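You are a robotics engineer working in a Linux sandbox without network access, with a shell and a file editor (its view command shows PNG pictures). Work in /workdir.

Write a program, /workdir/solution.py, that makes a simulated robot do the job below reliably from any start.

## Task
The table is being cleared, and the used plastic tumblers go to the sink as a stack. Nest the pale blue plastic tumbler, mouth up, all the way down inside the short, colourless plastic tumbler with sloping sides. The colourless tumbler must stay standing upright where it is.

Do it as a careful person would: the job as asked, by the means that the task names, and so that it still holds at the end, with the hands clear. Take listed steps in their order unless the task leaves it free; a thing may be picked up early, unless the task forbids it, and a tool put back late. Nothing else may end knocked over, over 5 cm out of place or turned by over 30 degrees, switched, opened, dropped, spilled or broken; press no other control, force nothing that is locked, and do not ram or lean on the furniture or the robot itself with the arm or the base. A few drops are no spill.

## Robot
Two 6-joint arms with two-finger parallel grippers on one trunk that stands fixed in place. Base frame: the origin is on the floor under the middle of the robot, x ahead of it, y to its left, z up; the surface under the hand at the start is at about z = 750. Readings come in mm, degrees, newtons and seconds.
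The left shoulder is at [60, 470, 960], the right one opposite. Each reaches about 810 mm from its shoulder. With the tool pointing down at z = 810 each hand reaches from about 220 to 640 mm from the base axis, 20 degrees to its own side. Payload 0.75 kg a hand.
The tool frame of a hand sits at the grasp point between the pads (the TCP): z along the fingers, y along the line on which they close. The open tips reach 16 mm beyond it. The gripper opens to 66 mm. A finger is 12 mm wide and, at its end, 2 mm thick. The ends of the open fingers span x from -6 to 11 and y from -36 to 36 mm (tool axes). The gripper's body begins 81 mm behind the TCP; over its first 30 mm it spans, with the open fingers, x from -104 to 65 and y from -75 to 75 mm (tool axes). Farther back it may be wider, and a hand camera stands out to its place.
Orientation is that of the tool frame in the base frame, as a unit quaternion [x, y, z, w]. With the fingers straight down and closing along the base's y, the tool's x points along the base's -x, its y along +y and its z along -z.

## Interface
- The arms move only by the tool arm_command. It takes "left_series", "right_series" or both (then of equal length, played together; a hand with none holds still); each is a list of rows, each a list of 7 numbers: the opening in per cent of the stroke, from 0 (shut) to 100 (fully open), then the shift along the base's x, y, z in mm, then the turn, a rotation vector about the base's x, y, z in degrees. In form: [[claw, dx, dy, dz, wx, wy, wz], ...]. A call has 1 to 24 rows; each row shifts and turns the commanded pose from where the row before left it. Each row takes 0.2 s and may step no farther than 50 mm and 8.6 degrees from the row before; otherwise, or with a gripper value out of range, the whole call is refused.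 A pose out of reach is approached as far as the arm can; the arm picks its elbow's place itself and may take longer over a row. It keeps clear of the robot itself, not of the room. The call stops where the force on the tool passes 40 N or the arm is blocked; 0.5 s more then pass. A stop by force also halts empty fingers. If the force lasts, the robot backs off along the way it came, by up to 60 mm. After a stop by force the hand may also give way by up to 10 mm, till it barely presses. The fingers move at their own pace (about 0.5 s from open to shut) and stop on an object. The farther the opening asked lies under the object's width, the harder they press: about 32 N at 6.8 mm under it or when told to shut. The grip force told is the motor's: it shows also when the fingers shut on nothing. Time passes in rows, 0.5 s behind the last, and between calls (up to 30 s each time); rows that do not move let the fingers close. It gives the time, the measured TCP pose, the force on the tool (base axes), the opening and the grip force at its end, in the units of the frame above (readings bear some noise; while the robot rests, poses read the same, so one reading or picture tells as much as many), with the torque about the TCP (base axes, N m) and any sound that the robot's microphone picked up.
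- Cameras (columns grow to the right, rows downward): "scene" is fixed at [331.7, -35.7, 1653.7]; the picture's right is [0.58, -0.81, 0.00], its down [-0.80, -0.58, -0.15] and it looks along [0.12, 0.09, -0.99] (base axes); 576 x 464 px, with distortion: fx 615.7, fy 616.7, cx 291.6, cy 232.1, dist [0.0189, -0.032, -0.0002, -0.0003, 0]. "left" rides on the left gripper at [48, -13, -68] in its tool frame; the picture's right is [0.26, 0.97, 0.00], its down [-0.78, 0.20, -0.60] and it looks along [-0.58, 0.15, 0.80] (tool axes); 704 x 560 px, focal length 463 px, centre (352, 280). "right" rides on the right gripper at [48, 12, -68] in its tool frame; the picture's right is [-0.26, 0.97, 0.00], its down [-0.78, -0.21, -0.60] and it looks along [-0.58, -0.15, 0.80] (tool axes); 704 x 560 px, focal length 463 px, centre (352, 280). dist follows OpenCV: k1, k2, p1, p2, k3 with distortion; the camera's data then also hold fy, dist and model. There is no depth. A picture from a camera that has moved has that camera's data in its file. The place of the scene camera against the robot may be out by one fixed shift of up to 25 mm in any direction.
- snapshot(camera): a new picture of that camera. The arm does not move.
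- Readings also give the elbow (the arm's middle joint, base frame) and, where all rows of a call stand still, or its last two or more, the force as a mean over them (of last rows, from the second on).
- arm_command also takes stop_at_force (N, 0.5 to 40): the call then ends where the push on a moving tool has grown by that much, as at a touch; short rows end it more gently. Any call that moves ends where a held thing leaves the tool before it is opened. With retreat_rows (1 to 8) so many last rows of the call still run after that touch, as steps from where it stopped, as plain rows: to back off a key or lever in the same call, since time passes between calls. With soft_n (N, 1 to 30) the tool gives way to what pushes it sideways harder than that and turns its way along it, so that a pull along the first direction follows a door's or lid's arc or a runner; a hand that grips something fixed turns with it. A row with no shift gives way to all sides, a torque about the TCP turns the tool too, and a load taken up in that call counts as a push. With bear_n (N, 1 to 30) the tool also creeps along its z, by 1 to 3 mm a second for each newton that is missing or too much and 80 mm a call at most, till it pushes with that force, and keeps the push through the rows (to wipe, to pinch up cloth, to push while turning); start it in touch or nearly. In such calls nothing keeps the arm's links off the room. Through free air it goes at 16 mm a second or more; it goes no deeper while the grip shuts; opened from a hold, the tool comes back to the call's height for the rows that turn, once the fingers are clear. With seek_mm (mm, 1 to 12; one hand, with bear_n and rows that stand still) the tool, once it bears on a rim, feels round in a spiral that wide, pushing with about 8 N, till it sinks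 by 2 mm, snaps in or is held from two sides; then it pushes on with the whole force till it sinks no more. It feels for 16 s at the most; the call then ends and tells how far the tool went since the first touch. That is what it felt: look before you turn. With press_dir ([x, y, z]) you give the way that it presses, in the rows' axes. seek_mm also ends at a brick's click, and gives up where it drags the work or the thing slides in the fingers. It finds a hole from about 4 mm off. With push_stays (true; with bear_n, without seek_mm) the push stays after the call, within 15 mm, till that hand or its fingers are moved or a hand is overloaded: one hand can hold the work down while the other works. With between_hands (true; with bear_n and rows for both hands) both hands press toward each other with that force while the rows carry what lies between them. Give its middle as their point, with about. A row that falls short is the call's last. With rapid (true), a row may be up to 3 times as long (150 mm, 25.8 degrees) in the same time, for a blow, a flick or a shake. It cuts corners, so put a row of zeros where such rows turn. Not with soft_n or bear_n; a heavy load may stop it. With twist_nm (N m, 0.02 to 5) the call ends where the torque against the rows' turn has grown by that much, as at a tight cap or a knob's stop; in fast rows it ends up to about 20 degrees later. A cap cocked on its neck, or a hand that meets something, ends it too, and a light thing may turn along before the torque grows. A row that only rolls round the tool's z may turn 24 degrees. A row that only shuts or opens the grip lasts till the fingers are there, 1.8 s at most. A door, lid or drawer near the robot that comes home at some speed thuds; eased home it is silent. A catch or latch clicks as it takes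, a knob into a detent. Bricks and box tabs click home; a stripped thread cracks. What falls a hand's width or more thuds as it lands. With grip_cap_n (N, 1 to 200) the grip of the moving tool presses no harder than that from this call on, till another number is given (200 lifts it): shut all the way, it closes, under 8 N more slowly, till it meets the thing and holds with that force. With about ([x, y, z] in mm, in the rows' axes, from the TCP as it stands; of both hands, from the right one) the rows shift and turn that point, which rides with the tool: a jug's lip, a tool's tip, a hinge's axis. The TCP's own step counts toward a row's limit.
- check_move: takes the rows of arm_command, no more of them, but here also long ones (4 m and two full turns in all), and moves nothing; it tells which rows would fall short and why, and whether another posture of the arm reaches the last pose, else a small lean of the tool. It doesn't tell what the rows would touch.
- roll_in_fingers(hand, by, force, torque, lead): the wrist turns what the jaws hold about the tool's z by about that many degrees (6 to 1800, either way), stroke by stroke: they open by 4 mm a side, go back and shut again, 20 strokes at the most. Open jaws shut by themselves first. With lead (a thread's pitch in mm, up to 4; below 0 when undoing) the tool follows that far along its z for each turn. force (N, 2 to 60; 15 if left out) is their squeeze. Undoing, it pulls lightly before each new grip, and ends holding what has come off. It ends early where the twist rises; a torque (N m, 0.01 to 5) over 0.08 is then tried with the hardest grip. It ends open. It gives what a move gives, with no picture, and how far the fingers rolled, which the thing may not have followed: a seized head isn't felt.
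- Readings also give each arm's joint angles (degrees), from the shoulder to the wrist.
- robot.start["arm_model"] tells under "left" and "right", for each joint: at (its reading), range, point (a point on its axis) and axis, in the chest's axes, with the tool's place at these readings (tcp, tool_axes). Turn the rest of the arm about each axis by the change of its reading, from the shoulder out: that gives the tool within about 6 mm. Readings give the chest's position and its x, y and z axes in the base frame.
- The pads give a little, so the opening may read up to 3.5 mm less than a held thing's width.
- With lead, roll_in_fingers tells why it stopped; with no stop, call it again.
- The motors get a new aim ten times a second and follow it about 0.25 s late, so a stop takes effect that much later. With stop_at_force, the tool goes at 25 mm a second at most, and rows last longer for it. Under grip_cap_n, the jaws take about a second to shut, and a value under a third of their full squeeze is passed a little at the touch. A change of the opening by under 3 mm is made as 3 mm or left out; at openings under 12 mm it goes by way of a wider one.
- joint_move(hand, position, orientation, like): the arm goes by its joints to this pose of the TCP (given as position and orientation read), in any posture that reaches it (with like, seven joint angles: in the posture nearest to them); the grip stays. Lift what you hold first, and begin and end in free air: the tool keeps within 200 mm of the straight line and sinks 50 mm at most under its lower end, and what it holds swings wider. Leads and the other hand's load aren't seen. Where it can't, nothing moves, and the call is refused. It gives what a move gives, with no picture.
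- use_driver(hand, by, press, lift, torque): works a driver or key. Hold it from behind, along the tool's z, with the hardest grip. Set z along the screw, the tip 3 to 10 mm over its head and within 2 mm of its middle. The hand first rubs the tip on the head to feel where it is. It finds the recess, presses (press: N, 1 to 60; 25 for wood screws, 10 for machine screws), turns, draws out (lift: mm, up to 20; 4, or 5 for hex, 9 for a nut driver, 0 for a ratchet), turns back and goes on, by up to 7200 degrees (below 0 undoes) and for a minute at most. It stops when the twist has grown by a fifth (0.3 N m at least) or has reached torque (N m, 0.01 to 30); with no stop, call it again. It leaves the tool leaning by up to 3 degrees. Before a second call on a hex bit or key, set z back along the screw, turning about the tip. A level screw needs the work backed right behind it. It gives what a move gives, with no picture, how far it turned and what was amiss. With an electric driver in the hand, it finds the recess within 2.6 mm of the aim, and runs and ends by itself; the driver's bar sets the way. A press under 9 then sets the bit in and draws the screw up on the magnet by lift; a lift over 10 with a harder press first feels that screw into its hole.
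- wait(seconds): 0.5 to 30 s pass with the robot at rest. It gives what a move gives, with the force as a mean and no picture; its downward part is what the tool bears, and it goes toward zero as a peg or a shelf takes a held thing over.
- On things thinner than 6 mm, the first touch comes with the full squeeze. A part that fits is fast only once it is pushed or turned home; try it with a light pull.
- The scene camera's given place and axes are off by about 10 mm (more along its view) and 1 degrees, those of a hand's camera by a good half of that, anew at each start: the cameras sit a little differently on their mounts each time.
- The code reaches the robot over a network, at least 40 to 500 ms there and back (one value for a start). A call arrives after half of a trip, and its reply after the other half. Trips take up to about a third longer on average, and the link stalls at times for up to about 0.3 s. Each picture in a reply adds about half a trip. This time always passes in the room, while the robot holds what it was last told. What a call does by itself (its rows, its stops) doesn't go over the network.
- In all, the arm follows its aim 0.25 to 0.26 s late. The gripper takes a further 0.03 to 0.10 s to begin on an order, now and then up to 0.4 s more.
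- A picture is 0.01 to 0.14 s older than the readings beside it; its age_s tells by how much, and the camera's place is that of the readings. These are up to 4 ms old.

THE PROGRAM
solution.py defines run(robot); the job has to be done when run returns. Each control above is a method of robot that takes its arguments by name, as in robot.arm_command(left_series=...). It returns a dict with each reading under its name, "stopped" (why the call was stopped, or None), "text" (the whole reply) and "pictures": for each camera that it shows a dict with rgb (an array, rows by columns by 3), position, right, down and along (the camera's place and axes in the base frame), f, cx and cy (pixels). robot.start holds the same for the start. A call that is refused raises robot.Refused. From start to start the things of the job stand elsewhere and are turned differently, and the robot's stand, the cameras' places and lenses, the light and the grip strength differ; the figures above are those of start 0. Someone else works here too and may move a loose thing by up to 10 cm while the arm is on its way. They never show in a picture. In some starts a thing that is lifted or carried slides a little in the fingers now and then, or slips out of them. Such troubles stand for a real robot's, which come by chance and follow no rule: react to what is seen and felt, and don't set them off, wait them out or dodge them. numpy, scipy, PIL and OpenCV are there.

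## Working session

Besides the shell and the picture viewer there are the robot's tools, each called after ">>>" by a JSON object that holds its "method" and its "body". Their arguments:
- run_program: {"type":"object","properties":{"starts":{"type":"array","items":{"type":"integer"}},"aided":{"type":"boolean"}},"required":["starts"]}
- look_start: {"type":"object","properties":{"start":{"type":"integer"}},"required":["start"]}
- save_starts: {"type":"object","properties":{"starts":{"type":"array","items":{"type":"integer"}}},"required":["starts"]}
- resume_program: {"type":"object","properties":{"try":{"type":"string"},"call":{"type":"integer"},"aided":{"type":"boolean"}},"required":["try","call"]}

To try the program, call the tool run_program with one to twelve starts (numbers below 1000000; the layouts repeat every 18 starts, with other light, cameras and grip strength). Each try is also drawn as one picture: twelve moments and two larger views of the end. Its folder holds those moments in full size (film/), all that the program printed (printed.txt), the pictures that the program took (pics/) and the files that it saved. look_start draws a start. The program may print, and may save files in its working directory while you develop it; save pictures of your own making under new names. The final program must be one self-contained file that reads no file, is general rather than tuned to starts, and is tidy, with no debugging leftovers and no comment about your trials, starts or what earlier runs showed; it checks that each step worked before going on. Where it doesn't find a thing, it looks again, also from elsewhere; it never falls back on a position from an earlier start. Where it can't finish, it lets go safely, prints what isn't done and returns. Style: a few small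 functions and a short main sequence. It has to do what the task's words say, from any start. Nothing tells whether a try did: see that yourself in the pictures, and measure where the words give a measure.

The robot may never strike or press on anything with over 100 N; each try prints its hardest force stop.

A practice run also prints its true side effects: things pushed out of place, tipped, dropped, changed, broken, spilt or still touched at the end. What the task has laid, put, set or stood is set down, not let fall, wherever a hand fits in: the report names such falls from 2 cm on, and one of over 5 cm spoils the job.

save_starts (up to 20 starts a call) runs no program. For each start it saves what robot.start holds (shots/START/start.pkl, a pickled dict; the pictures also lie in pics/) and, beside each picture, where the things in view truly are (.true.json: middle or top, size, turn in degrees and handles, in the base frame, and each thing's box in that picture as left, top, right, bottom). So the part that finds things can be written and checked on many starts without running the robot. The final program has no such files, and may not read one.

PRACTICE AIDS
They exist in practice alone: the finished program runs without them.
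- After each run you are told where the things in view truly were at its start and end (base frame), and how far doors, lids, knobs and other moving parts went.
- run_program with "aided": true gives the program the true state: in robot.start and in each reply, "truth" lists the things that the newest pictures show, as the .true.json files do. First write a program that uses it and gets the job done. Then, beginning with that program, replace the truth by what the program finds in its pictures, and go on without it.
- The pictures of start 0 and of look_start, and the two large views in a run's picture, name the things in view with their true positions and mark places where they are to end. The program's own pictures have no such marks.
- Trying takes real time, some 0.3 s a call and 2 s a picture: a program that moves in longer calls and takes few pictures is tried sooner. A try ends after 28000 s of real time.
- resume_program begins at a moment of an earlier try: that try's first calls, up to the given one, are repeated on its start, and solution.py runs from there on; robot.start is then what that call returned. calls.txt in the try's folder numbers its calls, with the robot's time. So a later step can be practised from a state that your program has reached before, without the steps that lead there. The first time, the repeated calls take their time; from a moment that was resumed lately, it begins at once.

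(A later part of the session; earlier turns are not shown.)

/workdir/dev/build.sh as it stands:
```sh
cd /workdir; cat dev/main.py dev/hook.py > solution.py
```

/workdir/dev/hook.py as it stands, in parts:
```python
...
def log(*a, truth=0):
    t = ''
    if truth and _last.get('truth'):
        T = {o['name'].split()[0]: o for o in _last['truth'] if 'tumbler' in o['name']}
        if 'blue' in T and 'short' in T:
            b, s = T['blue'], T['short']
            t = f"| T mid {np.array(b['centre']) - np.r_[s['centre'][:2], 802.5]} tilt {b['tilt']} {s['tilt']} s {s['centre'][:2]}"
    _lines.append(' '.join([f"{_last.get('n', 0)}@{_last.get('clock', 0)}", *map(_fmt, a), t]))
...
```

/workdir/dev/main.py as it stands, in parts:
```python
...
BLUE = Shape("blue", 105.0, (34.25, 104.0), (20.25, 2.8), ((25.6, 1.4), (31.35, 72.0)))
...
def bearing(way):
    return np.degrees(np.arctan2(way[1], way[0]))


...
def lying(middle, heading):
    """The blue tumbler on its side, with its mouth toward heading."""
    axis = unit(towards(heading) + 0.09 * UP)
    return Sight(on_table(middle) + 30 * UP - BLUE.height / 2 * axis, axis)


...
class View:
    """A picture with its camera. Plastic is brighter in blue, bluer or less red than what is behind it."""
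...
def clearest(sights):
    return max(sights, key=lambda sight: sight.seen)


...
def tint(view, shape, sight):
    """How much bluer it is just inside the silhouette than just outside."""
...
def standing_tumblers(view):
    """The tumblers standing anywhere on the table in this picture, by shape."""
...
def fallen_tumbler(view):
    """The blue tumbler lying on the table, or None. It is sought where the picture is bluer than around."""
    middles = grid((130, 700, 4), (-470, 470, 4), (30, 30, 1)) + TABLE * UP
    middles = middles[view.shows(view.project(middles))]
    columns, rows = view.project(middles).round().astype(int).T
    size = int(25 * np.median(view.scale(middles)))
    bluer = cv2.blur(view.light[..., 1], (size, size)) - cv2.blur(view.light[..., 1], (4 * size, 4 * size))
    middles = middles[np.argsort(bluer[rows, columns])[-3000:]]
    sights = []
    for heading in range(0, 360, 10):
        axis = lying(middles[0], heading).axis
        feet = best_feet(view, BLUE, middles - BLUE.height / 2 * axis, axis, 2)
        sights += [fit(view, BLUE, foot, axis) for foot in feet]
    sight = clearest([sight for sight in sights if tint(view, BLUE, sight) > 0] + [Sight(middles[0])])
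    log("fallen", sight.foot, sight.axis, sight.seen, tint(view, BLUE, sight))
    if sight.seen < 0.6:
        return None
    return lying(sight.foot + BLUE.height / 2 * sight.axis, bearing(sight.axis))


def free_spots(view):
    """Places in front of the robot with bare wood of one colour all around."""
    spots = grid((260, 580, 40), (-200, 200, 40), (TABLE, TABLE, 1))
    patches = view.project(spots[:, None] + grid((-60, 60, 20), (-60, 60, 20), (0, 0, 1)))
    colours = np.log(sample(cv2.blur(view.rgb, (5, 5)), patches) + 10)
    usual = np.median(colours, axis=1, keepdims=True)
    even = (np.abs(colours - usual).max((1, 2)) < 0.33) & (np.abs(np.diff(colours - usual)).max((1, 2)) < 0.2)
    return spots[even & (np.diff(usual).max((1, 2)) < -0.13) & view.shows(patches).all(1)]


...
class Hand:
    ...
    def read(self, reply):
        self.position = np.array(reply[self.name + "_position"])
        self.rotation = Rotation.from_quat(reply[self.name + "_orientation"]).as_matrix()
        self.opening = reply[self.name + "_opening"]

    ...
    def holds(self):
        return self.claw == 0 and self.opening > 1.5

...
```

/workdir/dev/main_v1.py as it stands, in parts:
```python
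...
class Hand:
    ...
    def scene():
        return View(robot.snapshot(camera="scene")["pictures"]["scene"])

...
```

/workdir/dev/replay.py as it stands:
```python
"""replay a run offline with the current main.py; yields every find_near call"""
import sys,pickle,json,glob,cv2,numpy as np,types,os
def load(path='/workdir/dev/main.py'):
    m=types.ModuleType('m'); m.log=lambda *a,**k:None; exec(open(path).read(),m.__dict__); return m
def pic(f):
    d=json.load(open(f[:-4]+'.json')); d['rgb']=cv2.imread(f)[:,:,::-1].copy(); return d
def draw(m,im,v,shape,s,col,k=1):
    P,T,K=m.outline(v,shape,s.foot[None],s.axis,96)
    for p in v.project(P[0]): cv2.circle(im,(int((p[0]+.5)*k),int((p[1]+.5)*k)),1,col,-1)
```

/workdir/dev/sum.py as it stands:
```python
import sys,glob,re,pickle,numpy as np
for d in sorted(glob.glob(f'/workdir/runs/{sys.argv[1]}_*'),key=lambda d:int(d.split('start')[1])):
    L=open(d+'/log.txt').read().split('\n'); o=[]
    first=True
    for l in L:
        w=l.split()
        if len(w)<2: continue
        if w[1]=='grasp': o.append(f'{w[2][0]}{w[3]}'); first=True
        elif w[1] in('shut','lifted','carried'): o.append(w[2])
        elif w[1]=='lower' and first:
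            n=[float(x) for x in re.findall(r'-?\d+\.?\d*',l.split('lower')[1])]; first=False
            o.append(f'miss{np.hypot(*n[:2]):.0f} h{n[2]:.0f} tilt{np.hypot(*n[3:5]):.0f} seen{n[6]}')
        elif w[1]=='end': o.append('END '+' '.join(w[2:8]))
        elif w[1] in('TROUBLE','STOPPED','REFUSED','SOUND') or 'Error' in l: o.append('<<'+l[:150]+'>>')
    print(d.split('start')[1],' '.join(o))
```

```bash
cd /workdir && python3 dev/sum.py 020
```

```text
36 <<3@None TROUBLE fake clear [-30.4 -55.8 0.0] >> l20 5.7 5.7 5.7 r20 5.7 5.7 5.7 miss5 h126 tilt4 seen0.94 END [0.6 -1.1 31.2] 0.39 0.65 0.78
37 <<3@None TROUBLE fake blue [41.1 26.0 0.0] >> l20 5.4 5.2 4.8 miss21 h134 tilt5 seen0.87 END [0.2 1.3 31.6] 0.09 0.87 0.84
39 <<3@None TROUBLE fake clear [-58.1 -74.3 0.0] >> l30 6.1 5.6 5.4 miss95 h142 tilt8 seen0.89 END [0.2 2.0 30.8] 0.16 0.95 0.92
40 <<3@None TROUBLE fake clear [-8.1 50.2 0.0] >> l20 4.6 3.4 2.7 miss47 h120 tilt17 seen0.95 <<51@None TROUBLE the blue tumbler did not go into the mouth >> 2.7 2.7 l20 5.3 2.3 1.9 r20 5.7 3.4 3.0 miss30 h116 tilt13 seen0.93 END [0.4 -1.4 30.7] 0.64 0.83 0.82
41 <<3@None TROUBLE fake blue [38.5 51.9 0.0] >> r40 6.8 6.8 6.1 miss14 h127 tilt5 seen0.92 END [0.6 -1.0 31.8] 0.42 0.85 0.85
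42 <<3@None TROUBLE fake blue [-67.7 -10.7 0.0] >> r20 <<6@None TROUBLE the blue tumbler is not where it was seen >> l20 4.8 4.6 4.6 miss3 h122 tilt1 seen0.96 END [-0.1 1.0 31.4] 0.98 0.90 0.88
43 <<3@None TROUBLE fake blue [34.3 69.0 0.0] >> l20 4.2 2.5 2.5 r20 3.9 3.8 3.3 miss10 h132 tilt8 seen0.91 END [0.6 -0.4 31.7] 0.34 0.74 0.82
44 <<3@None TROUBLE fake blue [-34.4 79.1 0.0] >> l20 <<6@None TROUBLE the blue tumbler is not where it was seen >> l20 4.4 4.4 4.4 r20 4.8 4.6 4.6 miss5 h131 tilt1 seen0.9 END [0.4 -1.0 31.6] 0.17 0.86 0.87
45 <<3@None TROUBLE fake clear [-64.4 53.7 0.0] >> l20 5.5 5.4 3.2 <<18@None TROUBLE the colourless tumbler is not where it was seen >> 2.8 r30 7.0 3.9 3.8 miss31 h130 tilt16 seen0.92 END [0.5 -1.4 30.9] 0.32 0.84 0.79
47 <<3@None TROUBLE fake blue [-47.5 -36.9 0.0] >> r20 5.7 3.2 2.4 miss20 h132 tilt14 seen0.91 END [0.2 -1.1 31.3] 0.21 0.89 0.85
```

```bash
cd /workdir && python3 - <<'E'
import glob,pickle,collections
low=collections.defaultdict(list)
for d in sorted(glob.glob('runs/0*_start*')):
    try: c=pickle.load(open(d+'/calls.pkl','rb'))
    except: continue
    for n,k,o in c:
        for h in ('left','right'):
            r=k.get(h+'_series')
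            if r and r[-1][0]==0 and o[h+'_opening']<2.6: low[d[5:]].append(o[h+'_opening'])
for k,v in low.items(): print(k,v[:22])
E
grep -E 'lower|set|sunk' runs/020_start40/log.txt | cut -c1-140 | sed 's/@None//' | head -18
```

```text
008_start10 [2.5, 2.5, 2.3]
011_start100 [2.5]
011_start3114 [0.0, 0.0]
012_start106 [0.7]
012_start3114 [1.7, 1.7, 1.7, 0.0]
013_start106 [2.3, 2.3]
014_start15 [0.0, 0.0]
015_start1 [0.0, 0.0, 0.0]
015_start16 [0.0, 0.0, 0.0, 0.0]
015_start3 [0.0, 0.0, 0.0, 0.0]
015_start6 [0.0, 0.0, 0.0, 0.0]
016_start1 [0.0, 0.0, 0.0]
016_start11 [0.0, 0.0, 0.0]
016_start12 [0.0, 0.0, 0.0, 0.0]
016_start13 [0.0, 0.0, 0.0]
016_start14 [0.0, 0.0, 0.0]
016_start15 [0.0, 0.0, 0.0]
016_start2 [0.0, 0.0, 0.0, 0.0]
016_start7 [0.0, 0.0, 0.0, 0.0]
016_start8 [0.0, 0.0, 0.0]
016_start9 [0.0, 0.0, 0.0]
017_start0 [2.5, 2.5, 2.5]
017_start9 [2.5]
018_start12 [2.5, 2.5, 2.1, 2.1, 2.1, 2.1]
020_start40 [2.3, 1.9, 1.9, 1.9, 2.3]
020_start43 [2.5, 2.5, 2.5, 2.5, 2.5]
020_start47 [2.4, 2.4, 2.4, 2.4, 2.4, 2.4, 2.4, 2.4]
5 offset left [-0.3 3.1 -0.6] 
21 lower [28.4 37.3 120.3] [-16.0 6.8 54.6] 0.95 0.99 2.7 | T mid [ 12.   44.  119.5] tilt 18 0 s [268.0, -171.0]
23 lower [0.3 7.4 122.6] [-16.1 6.7 54.6] 0.93 0.94 2.7 | T mid [-15.   12.  121.5] tilt 18 0 s [268.0, -171.0]
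25 lower [-0.7 1.9 107.4] [-16.1 6.8 54.6] 0.93 0.95 2.7 | T mid [-16.    7.  106.5] tilt 18 0 s [268.0, -171.0]
27 lower [-0.8 2.1 104.7] [-16.0 6.6 54.6] 0.93 0.93 2.7 | T mid [-16.    7.  103.5] tilt 18 0 s [268.0, -171.0]
29 lower [-1.0 1.8 104.7] [-16.0 6.7 54.6] 0.94 0.94 2.7 | T mid [-16.    6.  103.5] tilt 18 0 s [268.0, -171.0]
31 lower [-1.0 1.7 104.4] [-16.1 6.7 54.6] 0.94 0.94 2.7 | T mid [-16.    6.  103.5] tilt 18 0 s [268.0, -171.0]
33 lower [-1.0 1.4 104.5] [-16.1 6.8 54.6] 0.94 0.95 2.7 | T mid [-16.    6.  103.5] tilt 18 0 s [268.0, -171.0]
35 lower [-1.0 1.3 104.4] [-16.1 6.8 54.6] 0.93 0.95 2.7 | T mid [-16.    6.  103.5] tilt 18 0 s [268.0, -171.0]
37 lower [-1.0 1.2 104.2] [-16.1 6.8 54.6] 0.95 0.93 2.7 | T mid [-16.    6.  103.5] tilt 18 0 s [268.0, -171.0]
39 lower [-1.0 1.1 104.0] [-16.1 6.8 54.6] 0.93 0.93 2.7 | T mid [-16.    6.  103.5] tilt 18 0 s [268.0, -171.0]
41 lower [-1.0 1.2 103.6] [-16.1 6.8 54.6] 0.95 0.93 2.7 | T mid [-16.    6.  102.5] tilt 18 0 s [268.0, -171.0]
43 lower [-0.9 -0.8 99.5] [-15.9 7.0 54.6] 0.94 0.90 2.7 | T mid [-16.    5.   97.5] tilt 18 0 s [268.0, -171.0]
45 lower [-1.5 2.1 93.3] [-15.8 6.1 54.8] 0.94 0.95 2.7 | T mid [-16.    6.   92.5] tilt 17 0 s [268.0, -171.0]
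47 lower [-1.5 2.9 93.2] [-15.7 5.9 54.8] 0.94 0.93 2.7 | T mid [-16.    7.   92.5] tilt 17 0 s [268.0, -171.0]
49 lower [-1.4 3.3 97.7] [-15.7 6.2 54.7] 0.93 0.91 2.7 | T mid [-17.    7.   96.5] tilt 17 0 s [268.0, -171.0]
58@67.5 set [3.1 2.2 5.6] 2.7 
66 offset left [0.3 3.2 -0.7] 
```

```bash
cd /workdir && sed -i 's/self.opening > 1.5/self.opening > 0.4/' dev/main.py && cat > dev/doubt.py <<'E'


_seated = seated
_state = {'n': 0}
def seated(blue, clear):
    """dev: doubt the first two checks"""
    _state['n'] += 1
    log("TROUBLE fake seated", _state['n'], _seated(blue, clear))
    return _state['n'] > 2 and _seated(blue, clear)
_survey = survey
def survey(robot, hands):
    out = _survey(robot, hands)
    log("TROUBLE survey", out[0].foot, out[0].axis, out[1].foot)
    return out
E
cat dev/main.py dev/doubt.py dev/hook.py > solution.py
```

```text
(no output)
```

>>> {"method": "run_program", "body": {"starts": [38,46,48,49,50,52,53,55], "aided": true}}

```text
start 38: the program ran to its end; ended at 110 s after 66 calls; force stops 0; side effects: none; picture: runs/021_start38/film.png
truly, at the start (base frame, mm): blue plastic tumbler middle [393.0, 159.0, 803.0], turned 131.0 degrees; short plastic tumbler middle [558.0, 10.0, 793.0], turned 5.0 degrees; dish rag middle [719.0, 314.0, 753.0], its own corners [[620.0, 420.0, 754.0], [702.0, 172.0, 754.0], [812.0, 209.0, 755.0], [734.0, 454.0, 753.0]], 99% lying open
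truly, at the end (base frame, mm): blue plastic tumbler middle [560.0, 10.0, 835.0], turned 115.0 degrees; short plastic tumbler middle [560.0, 9.0, 793.0], turned 5.0 degrees
Done: the blue tumbler sits all the way down in the colourless one.

start 46: the program ran to its end; ended at 137 s after 91 calls; force stops 0; side effects: none; picture: runs/021_start46/film.png
truly, at the start (base frame, mm): blue plastic tumbler middle [550.0, 90.0, 803.0], turned -145.0 degrees; short plastic tumbler middle [419.0, -188.0, 793.0], turned -105.0 degrees
truly, at the end (base frame, mm): blue plastic tumbler middle [421.0, -189.0, 835.0], turned 172.0 degrees; short plastic tumbler middle [421.0, -188.0, 793.0], turned -107.0 degrees; rice crumb middle [600.0, -298.0, 753.0], turned 50.0 degrees
Trouble: the blue tumbler is not where it was seen.
Done: the blue tumbler sits all the way down in the colourless one.

start 48: the program ran to its end; ended at 79 s after 59 calls; force stops 0; side effects: none; picture: runs/021_start48/film.png
truly, at the start (base frame, mm): blue plastic tumbler middle [469.0, -7.0, 803.0], turned -82.0 degrees; short plastic tumbler middle [331.0, -129.0, 793.0], turned 2.0 degrees
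truly, at the end (base frame, mm): blue plastic tumbler middle [332.0, -130.0, 835.0], turned -84.0 degrees; short plastic tumbler middle [331.0, -129.0, 793.0], turned 1.0 degrees; rice crumb middle [550.0, -298.0, 753.0], turned 50.0 degrees; rice crumb middle [562.0, -276.0, 753.0], turned -90.0 degrees; rice crumb middle [557.0, -232.0, 753.0], turned 120.0 degrees; rice crumb middle [590.0, -252.0, 753.0], turned -20.0 degrees
Done: the blue tumbler sits all the way down in the colourless one.

start 49: the program ran to its end; ended at 95 s after 68 calls; force stops 0; side effects: none; picture: runs/021_start49/film.png
truly, at the start (base frame, mm): blue plastic tumbler middle [474.0, 275.0, 803.0], turned -90.0 degrees; short plastic tumbler middle [344.0, -8.0, 793.0], turned -7.0 degrees; rice crumb middle [557.0, -132.0, 753.0], turned 120.0 degrees; rice crumb middle [562.0, -176.0, 753.0], turned -90.0 degrees; rice crumb middle [550.0, -198.0, 753.0], turned 50.0 degrees; rice crumb middle [590.0, -152.0, 753.0], turned -20.0 degrees
truly, at the end (base frame, mm): blue plastic tumbler middle [346.0, -7.0, 835.0], turned -128.0 degrees; short plastic tumbler middle [346.0, -8.0, 793.0], turned -7.0 degrees; rice crumb middle [550.0, -198.0, 753.0], turned 50.0 degrees
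Done: the blue tumbler sits all the way down in the colourless one.

start 50: the program ran to its end; ended at 123 s after 67 calls; force stops 0; side effects: none; picture: runs/021_start50/film.png
truly, at the start (base frame, mm): blue plastic tumbler middle [300.0, 204.0, 803.0], turned -177.0 degrees; short plastic tumbler middle [267.0, -141.0, 793.0], turned -148.0 degrees; rice crumb middle [507.0, -182.0, 753.0], turned 120.0 degrees; rice crumb middle [512.0, -226.0, 753.0], turned -90.0 degrees; rice crumb middle [500.0, -248.0, 753.0], turned 50.0 degrees; rice crumb middle [540.0, -202.0, 753.0], turned -20.0 degrees; dish rag middle [619.0, 264.0, 753.0], its own corners [[520.0, 370.0, 754.0], [602.0, 122.0, 754.0], [712.0, 159.0, 755.0], [634.0, 404.0, 753.0]], 99% lying open; rice crumb middle [572.0, -214.0, 753.0], turned -170.0 degrees; flower mug middle [734.0, 114.0, 798.0], turned 73.0 degrees
truly, at the end (base frame, mm): blue plastic tumbler middle [264.0, -134.0, 835.0], turned 133.0 degrees; short plastic tumbler middle [262.0, -135.0, 793.0], turned -168.0 degrees; rice crumb middle [507.0, -182.0, 753.0], turned 120.0 degrees; rice crumb middle [540.0, -202.0, 753.0], turned -20.0 degrees; rice crumb middle [572.0, -214.0, 753.0], turned -170.0 degrees
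Done: the blue tumbler sits all the way down in the colourless one.

start 52: the program ran to its end; ended at 108 s after 63 calls; force stops 0; side effects: none; picture: runs/021_start52/film.png
truly, at the start (base frame, mm): blue plastic tumbler middle [526.0, 88.0, 803.0], turned -168.0 degrees; short plastic tumbler middle [383.0, -37.0, 793.0], turned 78.0 degrees; rice crumb middle [607.0, -182.0, 753.0], turned 120.0 degrees; rice crumb middle [600.0, -248.0, 753.0], turned 50.0 degrees; rice crumb middle [612.0, -226.0, 753.0], turned -90.0 degrees; rice crumb middle [640.0, -202.0, 753.0], turned -20.0 degrees
truly, at the end (base frame, mm): blue plastic tumbler middle [384.0, -37.0, 835.0], turned 170.0 degrees; short plastic tumbler middle [384.0, -37.0, 793.0], turned 76.0 degrees
Done: the blue tumbler sits all the way down in the colourless one.

start 53: the program ran to its end; ended at 119 s after 84 calls; force stops 0; side effects: none; picture: runs/021_start53/film.png
truly, at the start (base frame, mm): blue plastic tumbler middle [447.0, 63.0, 803.0], turned -125.0 degrees; short plastic tumbler middle [396.0, -213.0, 793.0], turned 150.0 degrees; rice crumb middle [550.0, -248.0, 753.0], turned 50.0 degrees; rice crumb middle [557.0, -182.0, 753.0], turned 120.0 degrees; rice crumb middle [562.0, -226.0, 753.0], turned -90.0 degrees; rice crumb middle [590.0, -202.0, 753.0], turned -20.0 degrees; rice crumb middle [622.0, -214.0, 753.0], turned -170.0 degrees; dirty spoon middle [730.0, -311.0, 766.0], turned 0.0 degrees
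truly, at the end (base frame, mm): blue plastic tumbler middle [396.0, -215.0, 835.0], turned -158.0 degrees; short plastic tumbler middle [396.0, -214.0, 793.0], turned 150.0 degrees; rice crumb middle [550.0, -248.0, 753.0], turned 50.0 degrees; rice crumb middle [562.0, -226.0, 753.0], turned -90.0 degrees; rice crumb middle [557.0, -182.0, 753.0], turned 120.0 degrees
Done: the blue tumbler sits all the way down in the colourless one.

start 55: the program ran to its end; ended at 120 s after 70 calls; force stops 0; side effects: none; picture: runs/021_start55/film.png
truly, at the start (base frame, mm): blue plastic tumbler middle [417.0, 146.0, 803.0], turned -169.0 degrees; short plastic tumbler middle [355.0, -50.0, 793.0], turned -179.0 degrees; rice crumb middle [557.0, -182.0, 753.0], turned 120.0 degrees; rice crumb middle [562.0, -226.0, 753.0], turned -90.0 degrees; rice crumb middle [550.0, -248.0, 753.0], turned 50.0 degrees; rice crumb middle [590.0, -202.0, 753.0], turned -20.0 degrees; rice crumb middle [622.0, -214.0, 753.0], turned -170.0 degrees
truly, at the end (base frame, mm): blue plastic tumbler middle [355.0, -51.0, 835.0], turned 173.0 degrees; short plastic tumbler middle [355.0, -52.0, 793.0], turned 179.0 degrees
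Done: the blue tumbler sits all the way down in the colourless one.
```

```bash
cd /workdir && python3 dev/sum.py 021 | sed 's/@None TROUBLE//g'
```

```text
38 <<3 survey [384.9 147.0 750.0] [0.00 0.00 1.00] [549.8 -3.2 750.0] >> l40 7.9 7.9 7.9 miss25 h143 tilt9 seen0.88 END [1.1 1.5 30.7] 0.58 0.86 0.82 <<35 fake seated 1 True >> <<46@70.0 TROUBLE survey [549.8 -3.8 750.0] [0.00 0.00 1.00] [563.1 33.8 750.0] >> END [0.8 1.5 30.9] 0.57 0.84 0.82 <<48 fake seated 2 True >> 9.4 END [0.7 1.0 30.7] 1.1 0.82 0.82 <<62 fake seated 3 True >>
46 <<3 survey [547.1 95.0 750.0] [0.00 0.00 1.00] [418.5 -185.2 750.0] >> l20 4.7 4.7 4.7 <<24 survey [378.3 -55.8 750.0] [0.00 0.00 1.00] [418.4 -185.4 750.0] >> r20 4.2 3.1 3.1 miss23 h141 tilt10 seen0.9 END [-0.3 -0.5 31.9] 0.47 0.70 0.80 <<56 fake seated 1 True >> <<61 survey [260.6 14.2 775.3] [-1.00 0.01 0.09] [419.5 -182.1 750.0] >> l50 <<68 the blue tumbler is not where it was seen >> <<71 survey [417.3 -187.2 750.0] [0.00 0.00 1.00] [419.3 -182.8 750.0] >> END [0.2 -0.6 31.8] 0.18 0.75 0.85 <<73 fake seated 2 True >> 4.4 END [0.1 -0.8 31.0] 1.1 0.73 0.87 <<87 fake seated 3 True >>
48 <<3 survey [477.1 -9.0 750.0] [0.00 0.00 1.00] [339.5 -131.6 750.0] >> r20 4.2 4.0 3.8 miss12 h138 tilt9 seen0.93 END [0.3 -1.2 31.5] 0.23 0.84 0.86 <<34 fake seated 1 True >> <<39 survey [338.4 -131.5 750.0] [0.00 0.00 1.00] [340.1 -132.1 750.0] >> END [0.4 -1.3 31.3] 0.25 0.83 0.83 <<41 fake seated 2 True >> 4.2 END [0.1 -1.2 31.2] 1.4 0.79 0.87 <<55 fake seated 3 True >>
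49 <<3 survey [474.4 288.3 750.0] [0.00 0.00 1.00] [341.6 5.4 750.0] >> l20 6.0 6.0 5.9 miss5 h124 tilt3 seen0.93 END [-0.1 1.4 31.4] 0.11 0.82 0.83 <<38 fake seated 1 True >> <<46@54.4 TROUBLE survey [341.7 2.0 750.0] [0.00 0.00 1.00] [334.0 3.7 750.0] >> END [-0.7 0.9 31.6] 0.11 0.85 0.83 <<48 fake seated 2 True >> 5.9 END [-0.5 0.6 31.5] 1.3 0.80 0.87 <<64 fake seated 3 True >>
50 <<3 survey [295.2 211.7 750.0] [0.00 0.00 1.00] [258.0 -133.3 750.0] >> l30 6.4 5.5 5.5 miss5 h128 tilt3 seen0.9 END [0.4 1.9 30.7] 0.18 0.75 0.82 <<33 fake seated 1 True >> <<47@86.5 TROUBLE survey [260.6 -135.1 750.0] [0.00 0.00 1.00] [261.2 -138.5 750.0] >> END [-0.1 -1.1 31.3] 0.32 0.86 0.88 <<49 fake seated 2 True >> 1.5 END [-0.3 -1.2 31.4] 2.2 0.89 0.86 <<63 fake seated 3 True >>
52 <<3 survey [514.7 89.5 750.0] [0.00 0.00 1.00] [371.5 -35.9 750.0] >> l20 5.9 5.6 5.6 miss0 h128 tilt1 seen0.91 END [0.2 2.1 30.5] 0.49 0.83 0.79 <<36 fake seated 1 True >> <<41 survey [374.8 -36.9 750.0] [0.00 0.00 1.00] [372.5 -36.7 750.0] >> END [-0.7 1.3 31.1] 0.33 0.84 0.87 <<43 fake seated 2 True >> 5.6 END [-0.7 1.2 30.7] 0.41 0.83 0.87 <<59 fake seated 3 True >>
53 <<3 survey [448.4 54.2 750.0] [0.00 0.00 1.00] [396.1 -222.2 750.0] >> l20 4.4 4.4 4.4 <<25 survey [338.9 -84.1 750.0] [0.00 0.00 1.00] [396.1 -222.1 750.0] >> r20 4.4 4.2 4.2 miss7 h131 tilt2 seen0.93 END [1.1 -0.5 31.6] 0.52 0.76 0.83 <<59 fake seated 1 True >> <<64 survey [398.0 -214.4 750.0] [0.00 0.00 1.00] [396.4 -222.0 750.0] >> END [0.9 -0.3 31.5] 0.44 0.81 0.81 <<66 fake seated 2 True >> 4.4 END [1.0 -0.4 31.6] 0.78 0.77 0.79 <<80 fake seated 3 True >>
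55 <<9@21.2 TROUBLE survey [423.1 143.4 750.0] [0.00 0.00 1.00] [363.5 -53.4 750.0] >> l20 5.7 5.7 5.2 miss9 h122 tilt4 seen0.94 END [-0.1 1.2 31.5] 0.29 0.87 0.84 <<40 fake seated 1 True >> <<48@78.6 TROUBLE survey [369.3 -57.4 750.0] [0.00 0.00 1.00] [368.8 -51.4 750.0] >> END [-0.6 1.0 31.7] 0.31 0.80 0.87 <<50 fake seated 2 True >> 6.0 END [-0.7 0.9 31.7] 1.3 0.85 0.88 <<66 fake seated 3 True >>
```

```bash
cd /workdir && python3 - <<'E'
import glob,re
out=[]
for d in sorted(glob.glob('runs/0*_start*')):
    if int(d[5:8])<17: continue
    L=open(d+'/log.txt').read().split('\n')
    for i,l in enumerate(L):
        if ' fallen ' in l:
            w=l.split(); nxt=[x for x in L[i+1:i+6] if ' truly ' in x]
            out.append((float(w[-2]),w[-1],d[5:],w[0].split('@')[0],' '.join(w[2:4]),nxt[0].split('truly')[1] if nxt else ''))
for o in sorted(out)[::-1]:
    if o[0]>0.5: print(*o)
print(len(out))
E
python3 - <<'E'
import sys; sys.path.insert(0,'/workdir/dev')
from replay import *
m=load(); fs=sorted(glob.glob('/workdir/runs/021_start46/pics/*scene.png')); print(fs)
ims=[]
for f in fs[3:5]:
    v=m.View(pic(f)); m.log=print; s=m.fallen_tumbler(v); im=(255*(v.data['rgb'][:,:,::-1]/255.)**.7).astype(np.uint8).copy()
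    if s: draw(m,im,v,m.BLUE,s,(0,255,0))
    print(m.standing_tumblers(v).values())
    ims.append(im)
cv2.imwrite('/workdir/v/a.jpg',np.hstack(ims),[1,90])
E
```

```text
0.99 0.56 018_start32 48 [295.0 202.6  ([271.0, 177.0, 780.0] 85) 
0.99 0.55 018_start32 23 [295.0 202.6  ([271.0, 177.0, 780.0] 85) 
0.99 0.53 018_start32 123 [290.2 221.8  ([264.0, 199.0, 780.0] 85) 
0.99 0.51 018_start32 98 [286.4 216.4  ([261.0, 193.0, 780.0] 85) 
0.99 0.51 018_start32 73 [286.4 216.4  ([261.0, 193.0, 780.0] 85) 
0.99 0.45 017_start13 21 [476.8 278.6  ([424.0, 265.0, 780.0] 85) 
0.97 0.55 017_start0 23 [471.9 87.6  ([449.0, 73.0, 780.0] 85) 
0.95 0.33 017_start12 75 [457.4 -20.0  ([445.0, -99.0, 779.0] 85) 
0.94 0.32 017_start12 98 [454.4 -22.0  ([441.0, -100.0, 779.0] 85) 
0.94 0.31 017_start12 144 [449.2 -25.1  ([436.0, -103.0, 779.0] 85) 
0.93 0.33 017_start12 51 [460.5 -17.1  ([450.0, -96.0, 779.0] 85) 
0.91 0.31 017_start12 121 [449.9 -24.2  ([437.0, -102.0, 779.0] 85) 
0.9 0.48 018_start32 157 [397.4 430.4  ([402.0, 498.0, 780.0] 85) 
0.89 0.61 017_start7 42 [442.9 138.9  ([467.0, 167.0, 779.0] 85) 
0.87 0.53 017_start6 148 [290.6 -3.9  ([284.0, 76.0, 780.0] 85) 
0.87 0.51 017_start9 96 [254.8 28.5  ([227.0, -19.0, 780.0] 85) 
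0.87 0.51 017_start9 21 [258.3 26.7  ([231.0, -21.0, 780.0] 85) 
0.86 0.54 017_start6 123 [290.5 -3.9  ([284.0, 76.0, 780.0] 85) 
0.86 0.54 017_start1 42 [291.4 200.7  ([338.0, 216.0, 779.0] 85) 
0.86 0.53 017_start6 173 [290.6 -3.9  ([284.0, 76.0, 780.0] 85) 
0.86 0.51 017_start9 46 [254.7 28.5  ([227.0, -19.0, 780.0] 85) 
0.86 0.51 017_start9 146 [254.7 28.5  ([227.0, -19.0, 780.0] 85) 
0.86 0.50 017_start9 71 [254.7 28.5  ([227.0, -19.0, 780.0] 85) 
0.86 0.50 017_start9 171 [254.8 28.5  ([227.0, -19.0, 780.0] 85) 
0.85 0.61 017_start10 29 [574.8 16.4  ([634.0, -12.0, 780.0] 85) 
0.85 0.53 017_start6 98 [290.5 -3.9  ([284.0, 76.0, 780.0] 85) 
0.85 0.53 017_start6 73 [290.5 -3.9  ([284.0, 76.0, 780.0] 85) 
0.85 0.53 017_start6 48 [290.6 -3.9  ([284.0, 76.0, 780.0] 85) 
0.85 0.51 018_start5 23 [421.0 15.5  ([388.0, -4.0, 780.0] 85) 
0.85 0.51 017_start9 121 [254.6 28.5  ([227.0, -19.0, 780.0] 85) 
0.84 0.58 017_start11 21 [342.3 35.8  ([379.0, 63.0, 780.0] 85) 
0.83 0.60 017_start10 43 [574.5 16.5  ([634.0, -12.0, 780.0] 85) 
0.83 0.54 017_start6 23 [290.5 -3.9  ([284.0, 76.0, 780.0] 85) 
0.83 0.53 017_start1 21 [414.5 126.8  ([436.0, 97.0, 780.0] 85) 
0.83 0.49 017_start5 23 [407.0 -11.8  ([385.0, -48.0, 780.0] 85) 
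0.82 0.61 017_start7 21 [328.1 55.9  ([300.0, 96.0, 780.0] 85) 
0.81 0.64 017_start5 56 [374.7 101.7  ([414.0, 54.0, 779.0] 85) 
0.81 0.61 017_start10 54 [574.0 16.3  ([634.0, -12.0, 780.0] 85) 
0.81 0.61 017_start10 36 [575.1 16.8  ([634.0, -12.0, 780.0] 85) 
0.81 0.52 018_start21 23 [377.8 85.8  ([401.0, 120.0, 780.0] 85) 
0.8 0.59 018_start9 21 [366.6 154.7  ([360.0, 213.0, 780.0] 85) 
0.8 0.43 018_start33 44 [405.6 96.4  ([374.0, 126.0, 779.0] 85) 
0.79 0.46 017_start4 23 [434.3 47.4  ([417.0, 91.0, 780.0] 85) 
0.78 0.41 018_start20 23 [412.9 144.5  ([400.0, 100.0, 780.0] 85) 
0.78 0.18 017_start10 62 [582.3 25.8  ([634.0, -12.0, 780.0] 85) 
0.75 0.42 018_start33 21 [428.4 98.8  ([375.0, 109.0, 780.0] 85) 
0.75 0.17 017_start10 58 [581.5 25.5  ([634.0, -12.0, 780.0] 85) 
0.74 0.11 017_start4 60 [412.8 -27.0  ([436.0, 21.0, 1011.0] 93) 
0.73 0.18 017_start10 47 [581.8 24.3  ([634.0, -12.0, 780.0] 85) 
0.68 0.33 018_start4 23 [401.3 -19.5  ([400.0, -71.0, 780.0] 85) 
0.67 0.13 017_start4 54 [413.5 -27.9  ([436.0, 21.0, 1009.0] 93) 
0.67 0.10 017_start12 43 [419.4 -27.4  ([403.0, -75.0, 806.0] 39) 
0.65 0.02 017_start4 46 [323.5 130.8  ([436.0, 22.0, 998.0] 92) 
0.64 0.14 017_start12 32 [416.7 -24.8  ([402.0, -73.0, 806.0] 37) 
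0.64 0.03 017_start4 40 [463.0 -17.4  ([429.0, 88.0, 1021.0] 85) 
0.63 0.32 017_start5 44 [307.2 51.4  ([380.0, -38.0, 963.0] 86) 
0.62 0.14 021_start46 61 [260.5 14.2 
0.61 0.14 017_start4 48 [413.4 -20.7  ([436.0, 21.0, 1006.0] 93) 
0.61 0.02 017_start4 47 [360.1 3.3  ([436.0, 22.0, 1003.0] 92) 
0.59 0.13 017_start10 23 [311.9 -22.2  ([634.0, -12.0, 780.0] 85) 
0.58 0.13 017_start10 48 [312.8 -22.0  ([634.0, -12.0, 780.0] 85) 
0.58 0.13 017_start10 44 [323.9 -19.8  ([634.0, -12.0, 780.0] 85) 
0.58 0.13 017_start10 37 [312.5 -22.1  ([634.0, -12.0, 780.0] 85) 
0.57 0.32 017_start5 40 [309.8 42.8  ([381.0, -40.0, 958.0] 86) 
0.57 0.13 017_start10 55 [312.1 -22.2  ([634.0, -12.0, 780.0] 85) 
0.57 0.06 017_start10 33 [658.1 343.1  ([634.0, -12.0, 780.0] 85) 
0.56 0.13 017_start5 49 [197.1 -73.5  ([414.0, 54.0, 779.0] 85) 
0.56 0.07 017_start10 26 [660.9 343.1  ([634.0, -12.0, 780.0] 85) 
0.55 0.13 017_start10 59 [312.6 -22.1  ([634.0, -12.0, 780.0] 85) 
0.55 0.11 017_start12 26 [651.8 333.7  ([402.0, -73.0, 806.0] 37) 
0.55 0.06 017_start10 40 [656.9 345.1  ([634.0, -12.0, 780.0] 85) 
0.55 0.01 018_start4 48 [577.9 -289.4  ([553.0, -75.0, 803.0] 0) 
0.54 0.13 017_start10 30 [312.1 -22.2  ([634.0, -12.0, 780.0] 85) 
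0.53 0.13 018_start4 51 [576.2 330.0  ([553.0, -75.0, 803.0] 0) 
0.52 0.04 017_start10 51 [647.0 344.1  ([634.0, -12.0, 780.0] 85) 
0.51 0.03 018_start32 151 [388.5 345.2  ([402.0, 498.0, 780.0] 85) 
83
['/workdir/runs/021_start46/pics/000_scene.png', '/workdir/runs/021_start46/pics/003_scene.png', '/workdir/runs/021_start46/pics/029_scene.png', '/workdir/runs/021_start46/pics/073_scene.png', '/workdir/runs/021_start46/pics/086_scene.png']
fallen [260.53101366  14.16533257 708.10350494] [-0.99431246  0.00744345  0.10624181] 0.6206154096409662 0.14207673
dict_values([Sight(foot=array([ 419.51513631, -182.05992082,  750.        ]), axis=array([0., 0., 1.]), seen=0.0)])
fallen [276.26828367  31.82440138 771.81520031] [-0.98027824 -0.01057113  0.19733938] 0.6045060200497048 0.16160244
dict_values([Sight(foot=array([ 417.25237735, -187.24849114,  750.        ]), axis=array([0., 0., 1.]), seen=0.0), Sight(foot=array([ 419.34225369, -182.84970659,  750.        ]), axis=array([0., 0., 1.]), seen=0.0)])
```

View /workdir/v/a.jpg

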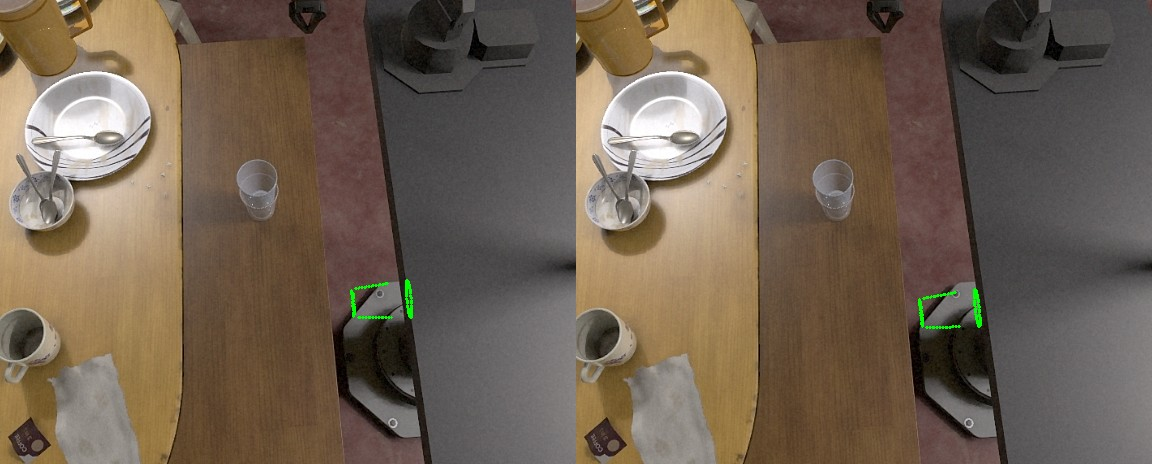

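```bash
cd /workdir && python3 - <<'E'
s=open('dev/main.py').read()
a=s.index('    sight = clearest([sight for sight in sights if tint'); b=s.index('def free_spots')
s=s[:a]+'''    sights = [sight for sight in sights if sight.seen + min(tint(view, BLUE, sight), 0.3) > 0.89]
    if not sights:
        return None
    sight = clearest(sights)
    log("fallen", sight.foot, sight.axis, sight.seen, tint(view, BLUE, sight))
    return lying(sight.foot + BLUE.height / 2 * sight.axis, bearing(sight.axis))


'''+s[b:]
open('dev/main.py','w').write(s)
E
sh dev/build.sh
```

```text
(no output)
```

>>> {"method": "run_program", "body": {"starts": [74,92,128,146,200,201,202,203,204,205,206,207]}}

```text
start 74: the program ran to its end; ended at 52 s after 43 calls; force stops 1, the hardest at 40 N; side effects: none; picture: runs/022_start74/film.png
truly, at the start (base frame, mm): blue plastic tumbler middle [393.0, 159.0, 803.0], turned 131.0 degrees; short plastic tumbler middle [558.0, 10.0, 793.0], turned 5.0 degrees; rice crumb middle [607.0, -132.0, 753.0], turned 120.0 degrees; rice crumb middle [600.0, -198.0, 753.0], turned 50.0 degrees; rice crumb middle [612.0, -176.0, 753.0], turned -90.0 degrees; rice crumb middle [640.0, -152.0, 753.0], turned -20.0 degrees; rice crumb middle [672.0, -164.0, 753.0], turned -170.0 degrees
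truly, at the end (base frame, mm): blue plastic tumbler middle [558.0, 9.0, 835.0], turned 118.0 degrees; short plastic tumbler middle [558.0, 9.0, 793.0], turned 5.0 degrees
Done: the blue tumbler sits all the way down in the colourless one.

start 92: the program ran to its end; ended at 45 s after 39 calls; force stops 0; side effects: none; picture: runs/022_start92/film.png
truly, at the start (base frame, mm): blue plastic tumbler middle [393.0, 159.0, 803.0], turned 131.0 degrees; short plastic tumbler middle [558.0, 10.0, 793.0], turned 5.0 degrees; rice crumb middle [607.0, -132.0, 753.0], turned 120.0 degrees; rice crumb middle [600.0, -198.0, 753.0], turned 50.0 degrees; rice crumb middle [612.0, -176.0, 753.0], turned -90.0 degrees; rice crumb middle [640.0, -152.0, 753.0], turned -20.0 degrees; rice crumb middle [672.0, -164.0, 753.0], turned -170.0 degrees
truly, at the end (base frame, mm): blue plastic tumbler middle [557.0, 6.0, 835.0], turned 133.0 degrees; short plastic tumbler middle [557.0, 6.0, 793.0], turned 0.0 degrees
Done: the blue tumbler sits all the way down in the colourless one.

start 128: the program ran to its end; ended at 65 s after 45 calls; force stops 0; side effects: none; picture: runs/022_start128/film.png
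truly, at the start (base frame, mm): blue plastic tumbler middle [393.0, 159.0, 803.0], turned 131.0 degrees; short plastic tumbler middle [558.0, 10.0, 793.0], turned 5.0 degrees; rice crumb middle [607.0, -132.0, 753.0], turned 120.0 degrees; rice crumb middle [600.0, -198.0, 753.0], turned 50.0 degrees; rice crumb middle [612.0, -176.0, 753.0], turned -90.0 degrees; rice crumb middle [640.0, -152.0, 753.0], turned -20.0 degrees; rice crumb middle [672.0, -164.0, 753.0], turned -170.0 degrees
truly, at the end (base frame, mm): blue plastic tumbler middle [557.0, 10.0, 835.0], turned 126.0 degrees; short plastic tumbler middle [558.0, 9.0, 793.0], turned 5.0 degrees
Done: the blue tumbler sits all the way down in the colourless one.

start 146: the program ran to its end; ended at 49 s after 41 calls; force stops 0; side effects: none; picture: runs/022_start146/film.png
truly, at the start (base frame, mm): blue plastic tumbler middle [393.0, 159.0, 803.0], turned 131.0 degrees; short plastic tumbler middle [558.0, 10.0, 793.0], turned 5.0 degrees; rice crumb middle [607.0, -132.0, 753.0], turned 120.0 degrees
truly, at the end (base frame, mm): blue plastic tumbler middle [556.0, 10.0, 835.0], turned 117.0 degrees; short plastic tumbler middle [556.0, 10.0, 793.0], turned 6.0 degrees
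Done: the blue tumbler sits all the way down in the colourless one.

start 200: the program ran to its end; ended at 52 s after 45 calls; force stops 0; side effects: none; picture: runs/022_start200/film.png
truly, at the start (base frame, mm): blue plastic tumbler middle [393.0, 159.0, 803.0], turned 131.0 degrees; short plastic tumbler middle [558.0, 10.0, 793.0], turned 5.0 degrees; rice crumb middle [607.0, -132.0, 753.0], turned 120.0 degrees; rice crumb middle [600.0, -198.0, 753.0], turned 50.0 degrees
truly, at the end (base frame, mm): blue plastic tumbler middle [557.0, 10.0, 835.0], turned 115.0 degrees; short plastic tumbler middle [557.0, 9.0, 793.0], turned 4.0 degrees
Done: the blue tumbler sits all the way down in the colourless one.

start 201: the program ran to its end; ended at 50 s after 39 calls; force stops 0; side effects: none; picture: runs/022_start201/film.png
truly, at the start (base frame, mm): blue plastic tumbler middle [411.0, 166.0, 803.0], turned -56.0 degrees; short plastic tumbler middle [320.0, -45.0, 793.0], turned -178.0 degrees; rice crumb middle [507.0, -232.0, 753.0], turned 120.0 degrees; rice crumb middle [512.0, -276.0, 753.0], turned -90.0 degrees; rice crumb middle [540.0, -252.0, 753.0], turned -20.0 degrees; rice crumb middle [572.0, -264.0, 753.0], turned -170.0 degrees
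truly, at the end (base frame, mm): blue plastic tumbler middle [321.0, -46.0, 835.0], turned -80.0 degrees; short plastic tumbler middle [320.0, -47.0, 793.0], turned -178.0 degrees; rice crumb middle [500.0, -298.0, 753.0], turned 50.0 degrees; rice crumb middle [512.0, -276.0, 753.0], turned -90.0 degrees; rice crumb middle [507.0, -232.0, 753.0], turned 120.0 degrees; rice crumb middle [540.0, -252.0, 753.0], turned -20.0 degrees; rice crumb middle [572.0, -264.0, 753.0], turned -170.0 degrees
Done: the blue tumbler sits all the way down in the colourless one.

start 202: the program ran to its end; ended at 93 s after 66 calls; force stops 0; side effects: none; picture: runs/022_start202/film.png
truly, at the start (base frame, mm): blue plastic tumbler middle [450.0, 86.0, 803.0], turned -68.0 degrees; short plastic tumbler middle [268.0, -171.0, 793.0], turned -80.0 degrees; rice crumb middle [507.0, -232.0, 753.0], turned 120.0 degrees; rice crumb middle [512.0, -276.0, 753.0], turned -90.0 degrees; rice crumb middle [500.0, -298.0, 753.0], turned 50.0 degrees; rice crumb middle [540.0, -252.0, 753.0], turned -20.0 degrees; dish rag middle [619.0, 214.0, 753.0], its own corners [[520.0, 320.0, 754.0], [602.0, 72.0, 754.0], [712.0, 109.0, 755.0], [634.0, 354.0, 753.0]], 99% lying open; rice crumb middle [572.0, -264.0, 753.0], turned -170.0 degrees
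truly, at the end (base frame, mm): blue plastic tumbler middle [268.0, -169.0, 835.0], turned -76.0 degrees; short plastic tumbler middle [268.0, -169.0, 793.0], turned -81.0 degrees; rice crumb middle [500.0, -298.0, 753.0], turned 50.0 degrees; rice crumb middle [512.0, -276.0, 753.0], turned -90.0 degrees; rice crumb middle [507.0, -232.0, 753.0], turned 120.0 degrees; rice crumb middle [540.0, -252.0, 753.0], turned -20.0 degrees; rice crumb middle [572.0, -264.0, 753.0], turned -170.0 degrees
Done: the blue tumbler sits all the way down in the colourless one.

start 203: the program ran to its end; ended at 48 s after 42 calls; force stops 0; side effects: none; picture: runs/022_start203/film.png
truly, at the start (base frame, mm): blue plastic tumbler middle [427.0, 51.0, 803.0], turned -108.0 degrees; short plastic tumbler middle [384.0, -155.0, 793.0], turned -66.0 degrees; rice crumb middle [550.0, -248.0, 753.0], turned 50.0 degrees; rice crumb middle [557.0, -182.0, 753.0], turned 120.0 degrees; rice crumb middle [562.0, -226.0, 753.0], turned -90.0 degrees; rice crumb middle [590.0, -202.0, 753.0], turned -20.0 degrees; rice crumb middle [622.0, -214.0, 753.0], turned -170.0 degrees
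truly, at the end (base frame, mm): blue plastic tumbler middle [383.0, -155.0, 835.0], turned -125.0 degrees; short plastic tumbler middle [384.0, -155.0, 793.0], turned -66.0 degrees; rice crumb middle [550.0, -248.0, 753.0], turned 50.0 degrees; rice crumb middle [562.0, -226.0, 753.0], turned -90.0 degrees
Done: the blue tumbler sits all the way down in the colourless one.

start 204: the program ran to its end; ended at 45 s after 37 calls; force stops 0; side effects: none; picture: runs/022_start204/film.png
truly, at the start (base frame, mm): blue plastic tumbler middle [246.0, 44.0, 803.0], turned 94.0 degrees; short plastic tumbler middle [434.0, 26.0, 793.0], turned 171.0 degrees; rice crumb middle [507.0, -182.0, 753.0], turned 120.0 degrees; rice crumb middle [512.0, -226.0, 753.0], turned -90.0 degrees; rice crumb middle [500.0, -248.0, 753.0], turned 50.0 degrees; rice crumb middle [540.0, -202.0, 753.0], turned -20.0 degrees; rice crumb middle [572.0, -214.0, 753.0], turned -170.0 degrees; dish rag middle [619.0, 264.0, 753.0], its own corners [[520.0, 370.0, 754.0], [602.0, 122.0, 754.0], [712.0, 159.0, 755.0], [634.0, 404.0, 753.0]], 99% lying open
truly, at the end (base frame, mm): blue plastic tumbler middle [434.0, 25.0, 835.0], turned 112.0 degrees; short plastic tumbler middle [434.0, 25.0, 793.0], turned 171.0 degrees; rice crumb middle [500.0, -248.0, 753.0], turned 50.0 degrees; rice crumb middle [512.0, -226.0, 753.0], turned -90.0 degrees; rice crumb middle [540.0, -202.0, 753.0], turned -20.0 degrees; rice crumb middle [572.0, -214.0, 753.0], turned -170.0 degrees
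Done: the blue tumbler sits all the way down in the colourless one.

start 205: the program ran to its end; ended at 62 s after 40 calls; force stops 0; side effects: none; picture: runs/022_start205/film.png
truly, at the start (base frame, mm): blue plastic tumbler middle [382.0, 50.0, 803.0], turned -135.0 degrees; short plastic tumbler middle [321.0, -245.0, 793.0], turned 49.0 degrees; rice crumb middle [550.0, -298.0, 753.0], turned 50.0 degrees; rice crumb middle [562.0, -276.0, 753.0], turned -90.0 degrees; rice crumb middle [557.0, -232.0, 753.0], turned 120.0 degrees; rice crumb middle [590.0, -252.0, 753.0], turned -20.0 degrees; rice crumb middle [622.0, -264.0, 753.0], turned -170.0 degrees; dish rag middle [669.0, 214.0, 753.0], its own corners [[570.0, 320.0, 754.0], [652.0, 72.0, 754.0], [762.0, 109.0, 755.0], [684.0, 354.0, 753.0]], 99% lying open
truly, at the end (base frame, mm): blue plastic tumbler middle [321.0, -245.0, 835.0], turned -156.0 degrees; short plastic tumbler middle [321.0, -245.0, 793.0], turned 49.0 degrees; rice crumb middle [550.0, -298.0, 753.0], turned 50.0 degrees; rice crumb middle [562.0, -276.0, 753.0], turned -90.0 degrees; rice crumb middle [557.0, -232.0, 753.0], turned 120.0 degrees; rice crumb middle [590.0, -252.0, 753.0], turned -20.0 degrees
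Done: the blue tumbler sits all the way down in the colourless one.

start 206: the program ran to its end; ended at 83 s after 61 calls; force stops 0; side effects: none; picture: runs/022_start206/film.png
truly, at the start (base frame, mm): blue plastic tumbler middle [383.0, 222.0, 803.0], turned 51.0 degrees; short plastic tumbler middle [354.0, -140.0, 793.0], turned -178.0 degrees; rice crumb middle [607.0, -182.0, 753.0], turned 120.0 degrees; rice crumb middle [600.0, -248.0, 753.0], turned 50.0 degrees; rice crumb middle [612.0, -226.0, 753.0], turned -90.0 degrees; rice crumb middle [640.0, -202.0, 753.0], turned -20.0 degrees; rice crumb middle [672.0, -214.0, 753.0], turned -170.0 degrees
truly, at the end (base frame, mm): blue plastic tumbler middle [354.0, -139.0, 835.0], turned 36.0 degrees; short plastic tumbler middle [354.0, -138.0, 793.0], turned -178.0 degrees; rice crumb middle [600.0, -248.0, 753.0], turned 50.0 degrees
Done: the blue tumbler sits all the way down in the colourless one.

start 207: the program ran to its end; ended at 50 s after 39 calls; force stops 0; side effects: none; picture: runs/022_start207/film.png
truly, at the start (base frame, mm): blue plastic tumbler middle [278.0, 130.0, 803.0], turned -117.0 degrees; short plastic tumbler middle [280.0, -112.0, 793.0], turned 73.0 degrees; rice crumb middle [507.0, -182.0, 753.0], turned 120.0 degrees; rice crumb middle [500.0, -248.0, 753.0], turned 50.0 degrees; rice crumb middle [512.0, -226.0, 753.0], turned -90.0 degrees; rice crumb middle [540.0, -202.0, 753.0], turned -20.0 degrees; rice crumb middle [572.0, -214.0, 753.0], turned -170.0 degrees
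truly, at the end (base frame, mm): blue plastic tumbler middle [279.0, -114.0, 835.0], turned -127.0 degrees; short plastic tumbler middle [279.0, -114.0, 793.0], turned 72.0 degrees; rice crumb middle [500.0, -248.0, 753.0], turned 50.0 degrees; rice crumb middle [512.0, -226.0, 753.0], turned -90.0 degrees; rice crumb middle [572.0, -214.0, 753.0], turned -170.0 degrees
Done: the blue tumbler sits all the way down in the colourless one.
```

```bash
cd /workdir && python3 dev/sum.py 022 | sed 's/@None TROUBLE//g'
```

```text
74 l40 8.4 7.5 7.5 miss27 h145 tilt13 seen0.79 <<27@34.7 STOPPED arm_command stopped in row 3 (left hand): the force on the tool passed its limit at 40 N (the readings are from after the stop); the c>> END [0.7 1.2 31.2] 0.30 0.86 0.83
92 l40 8.1 2.4 2.2 miss41 h127 tilt13 seen0.94 END [1.1 1.5 31.2] 0.21 0.84 0.76
128 l40 8.4 7.7 7.7 miss21 h144 tilt9 seen0.91 END [0.5 0.8 31.4] 1.1 0.90 0.87
146 l40 8.2 7.6 7.4 miss27 h139 tilt8 seen0.92 END [0.7 1.1 30.9] 0.27 0.84 0.86
200 l40 7.9 7.9 7.9 miss24 h138 tilt7 seen0.91 END [0.8 1.1 30.9] 1.1 0.84 0.81
201 l20 4.6 4.6 4.4 miss4 h140 tilt5 seen0.96 END [-0.3 1.0 31.1] 0.97 0.90 0.88
202 l20 4.1 4.1 4.1 r20 4.8 4.8 4.8 miss9 h126 tilt3 seen0.77 END [0.3 -1.2 31.2] 0.16 0.87 0.89
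203 r30 6.6 4.6 4.5 miss9 h135 tilt8 seen0.93 END [0.5 -1.8 30.8] 0.45 0.86 0.84
204 l20 4.2 4.2 4.2 miss5 h136 tilt1 seen0.94 END [0.0 1.5 31.6] 0.30 0.83 0.88
205 r20 4.0 4.0 3.4 miss13 h131 tilt7 seen0.94 END [0.9 -0.8 31.2] 0.28 0.70 0.80
206 l20 4.3 3.0 3.0 r20 4.6 4.6 4.6 miss4 h127 tilt2 seen0.89 END [0.5 -1.6 31.3] 0.27 0.82 0.84
207 l20 5.4 5.3 5.2 miss22 h138 tilt7 seen0.9 END [-0.2 1.2 31.1] 0.10 0.93 0.89
```

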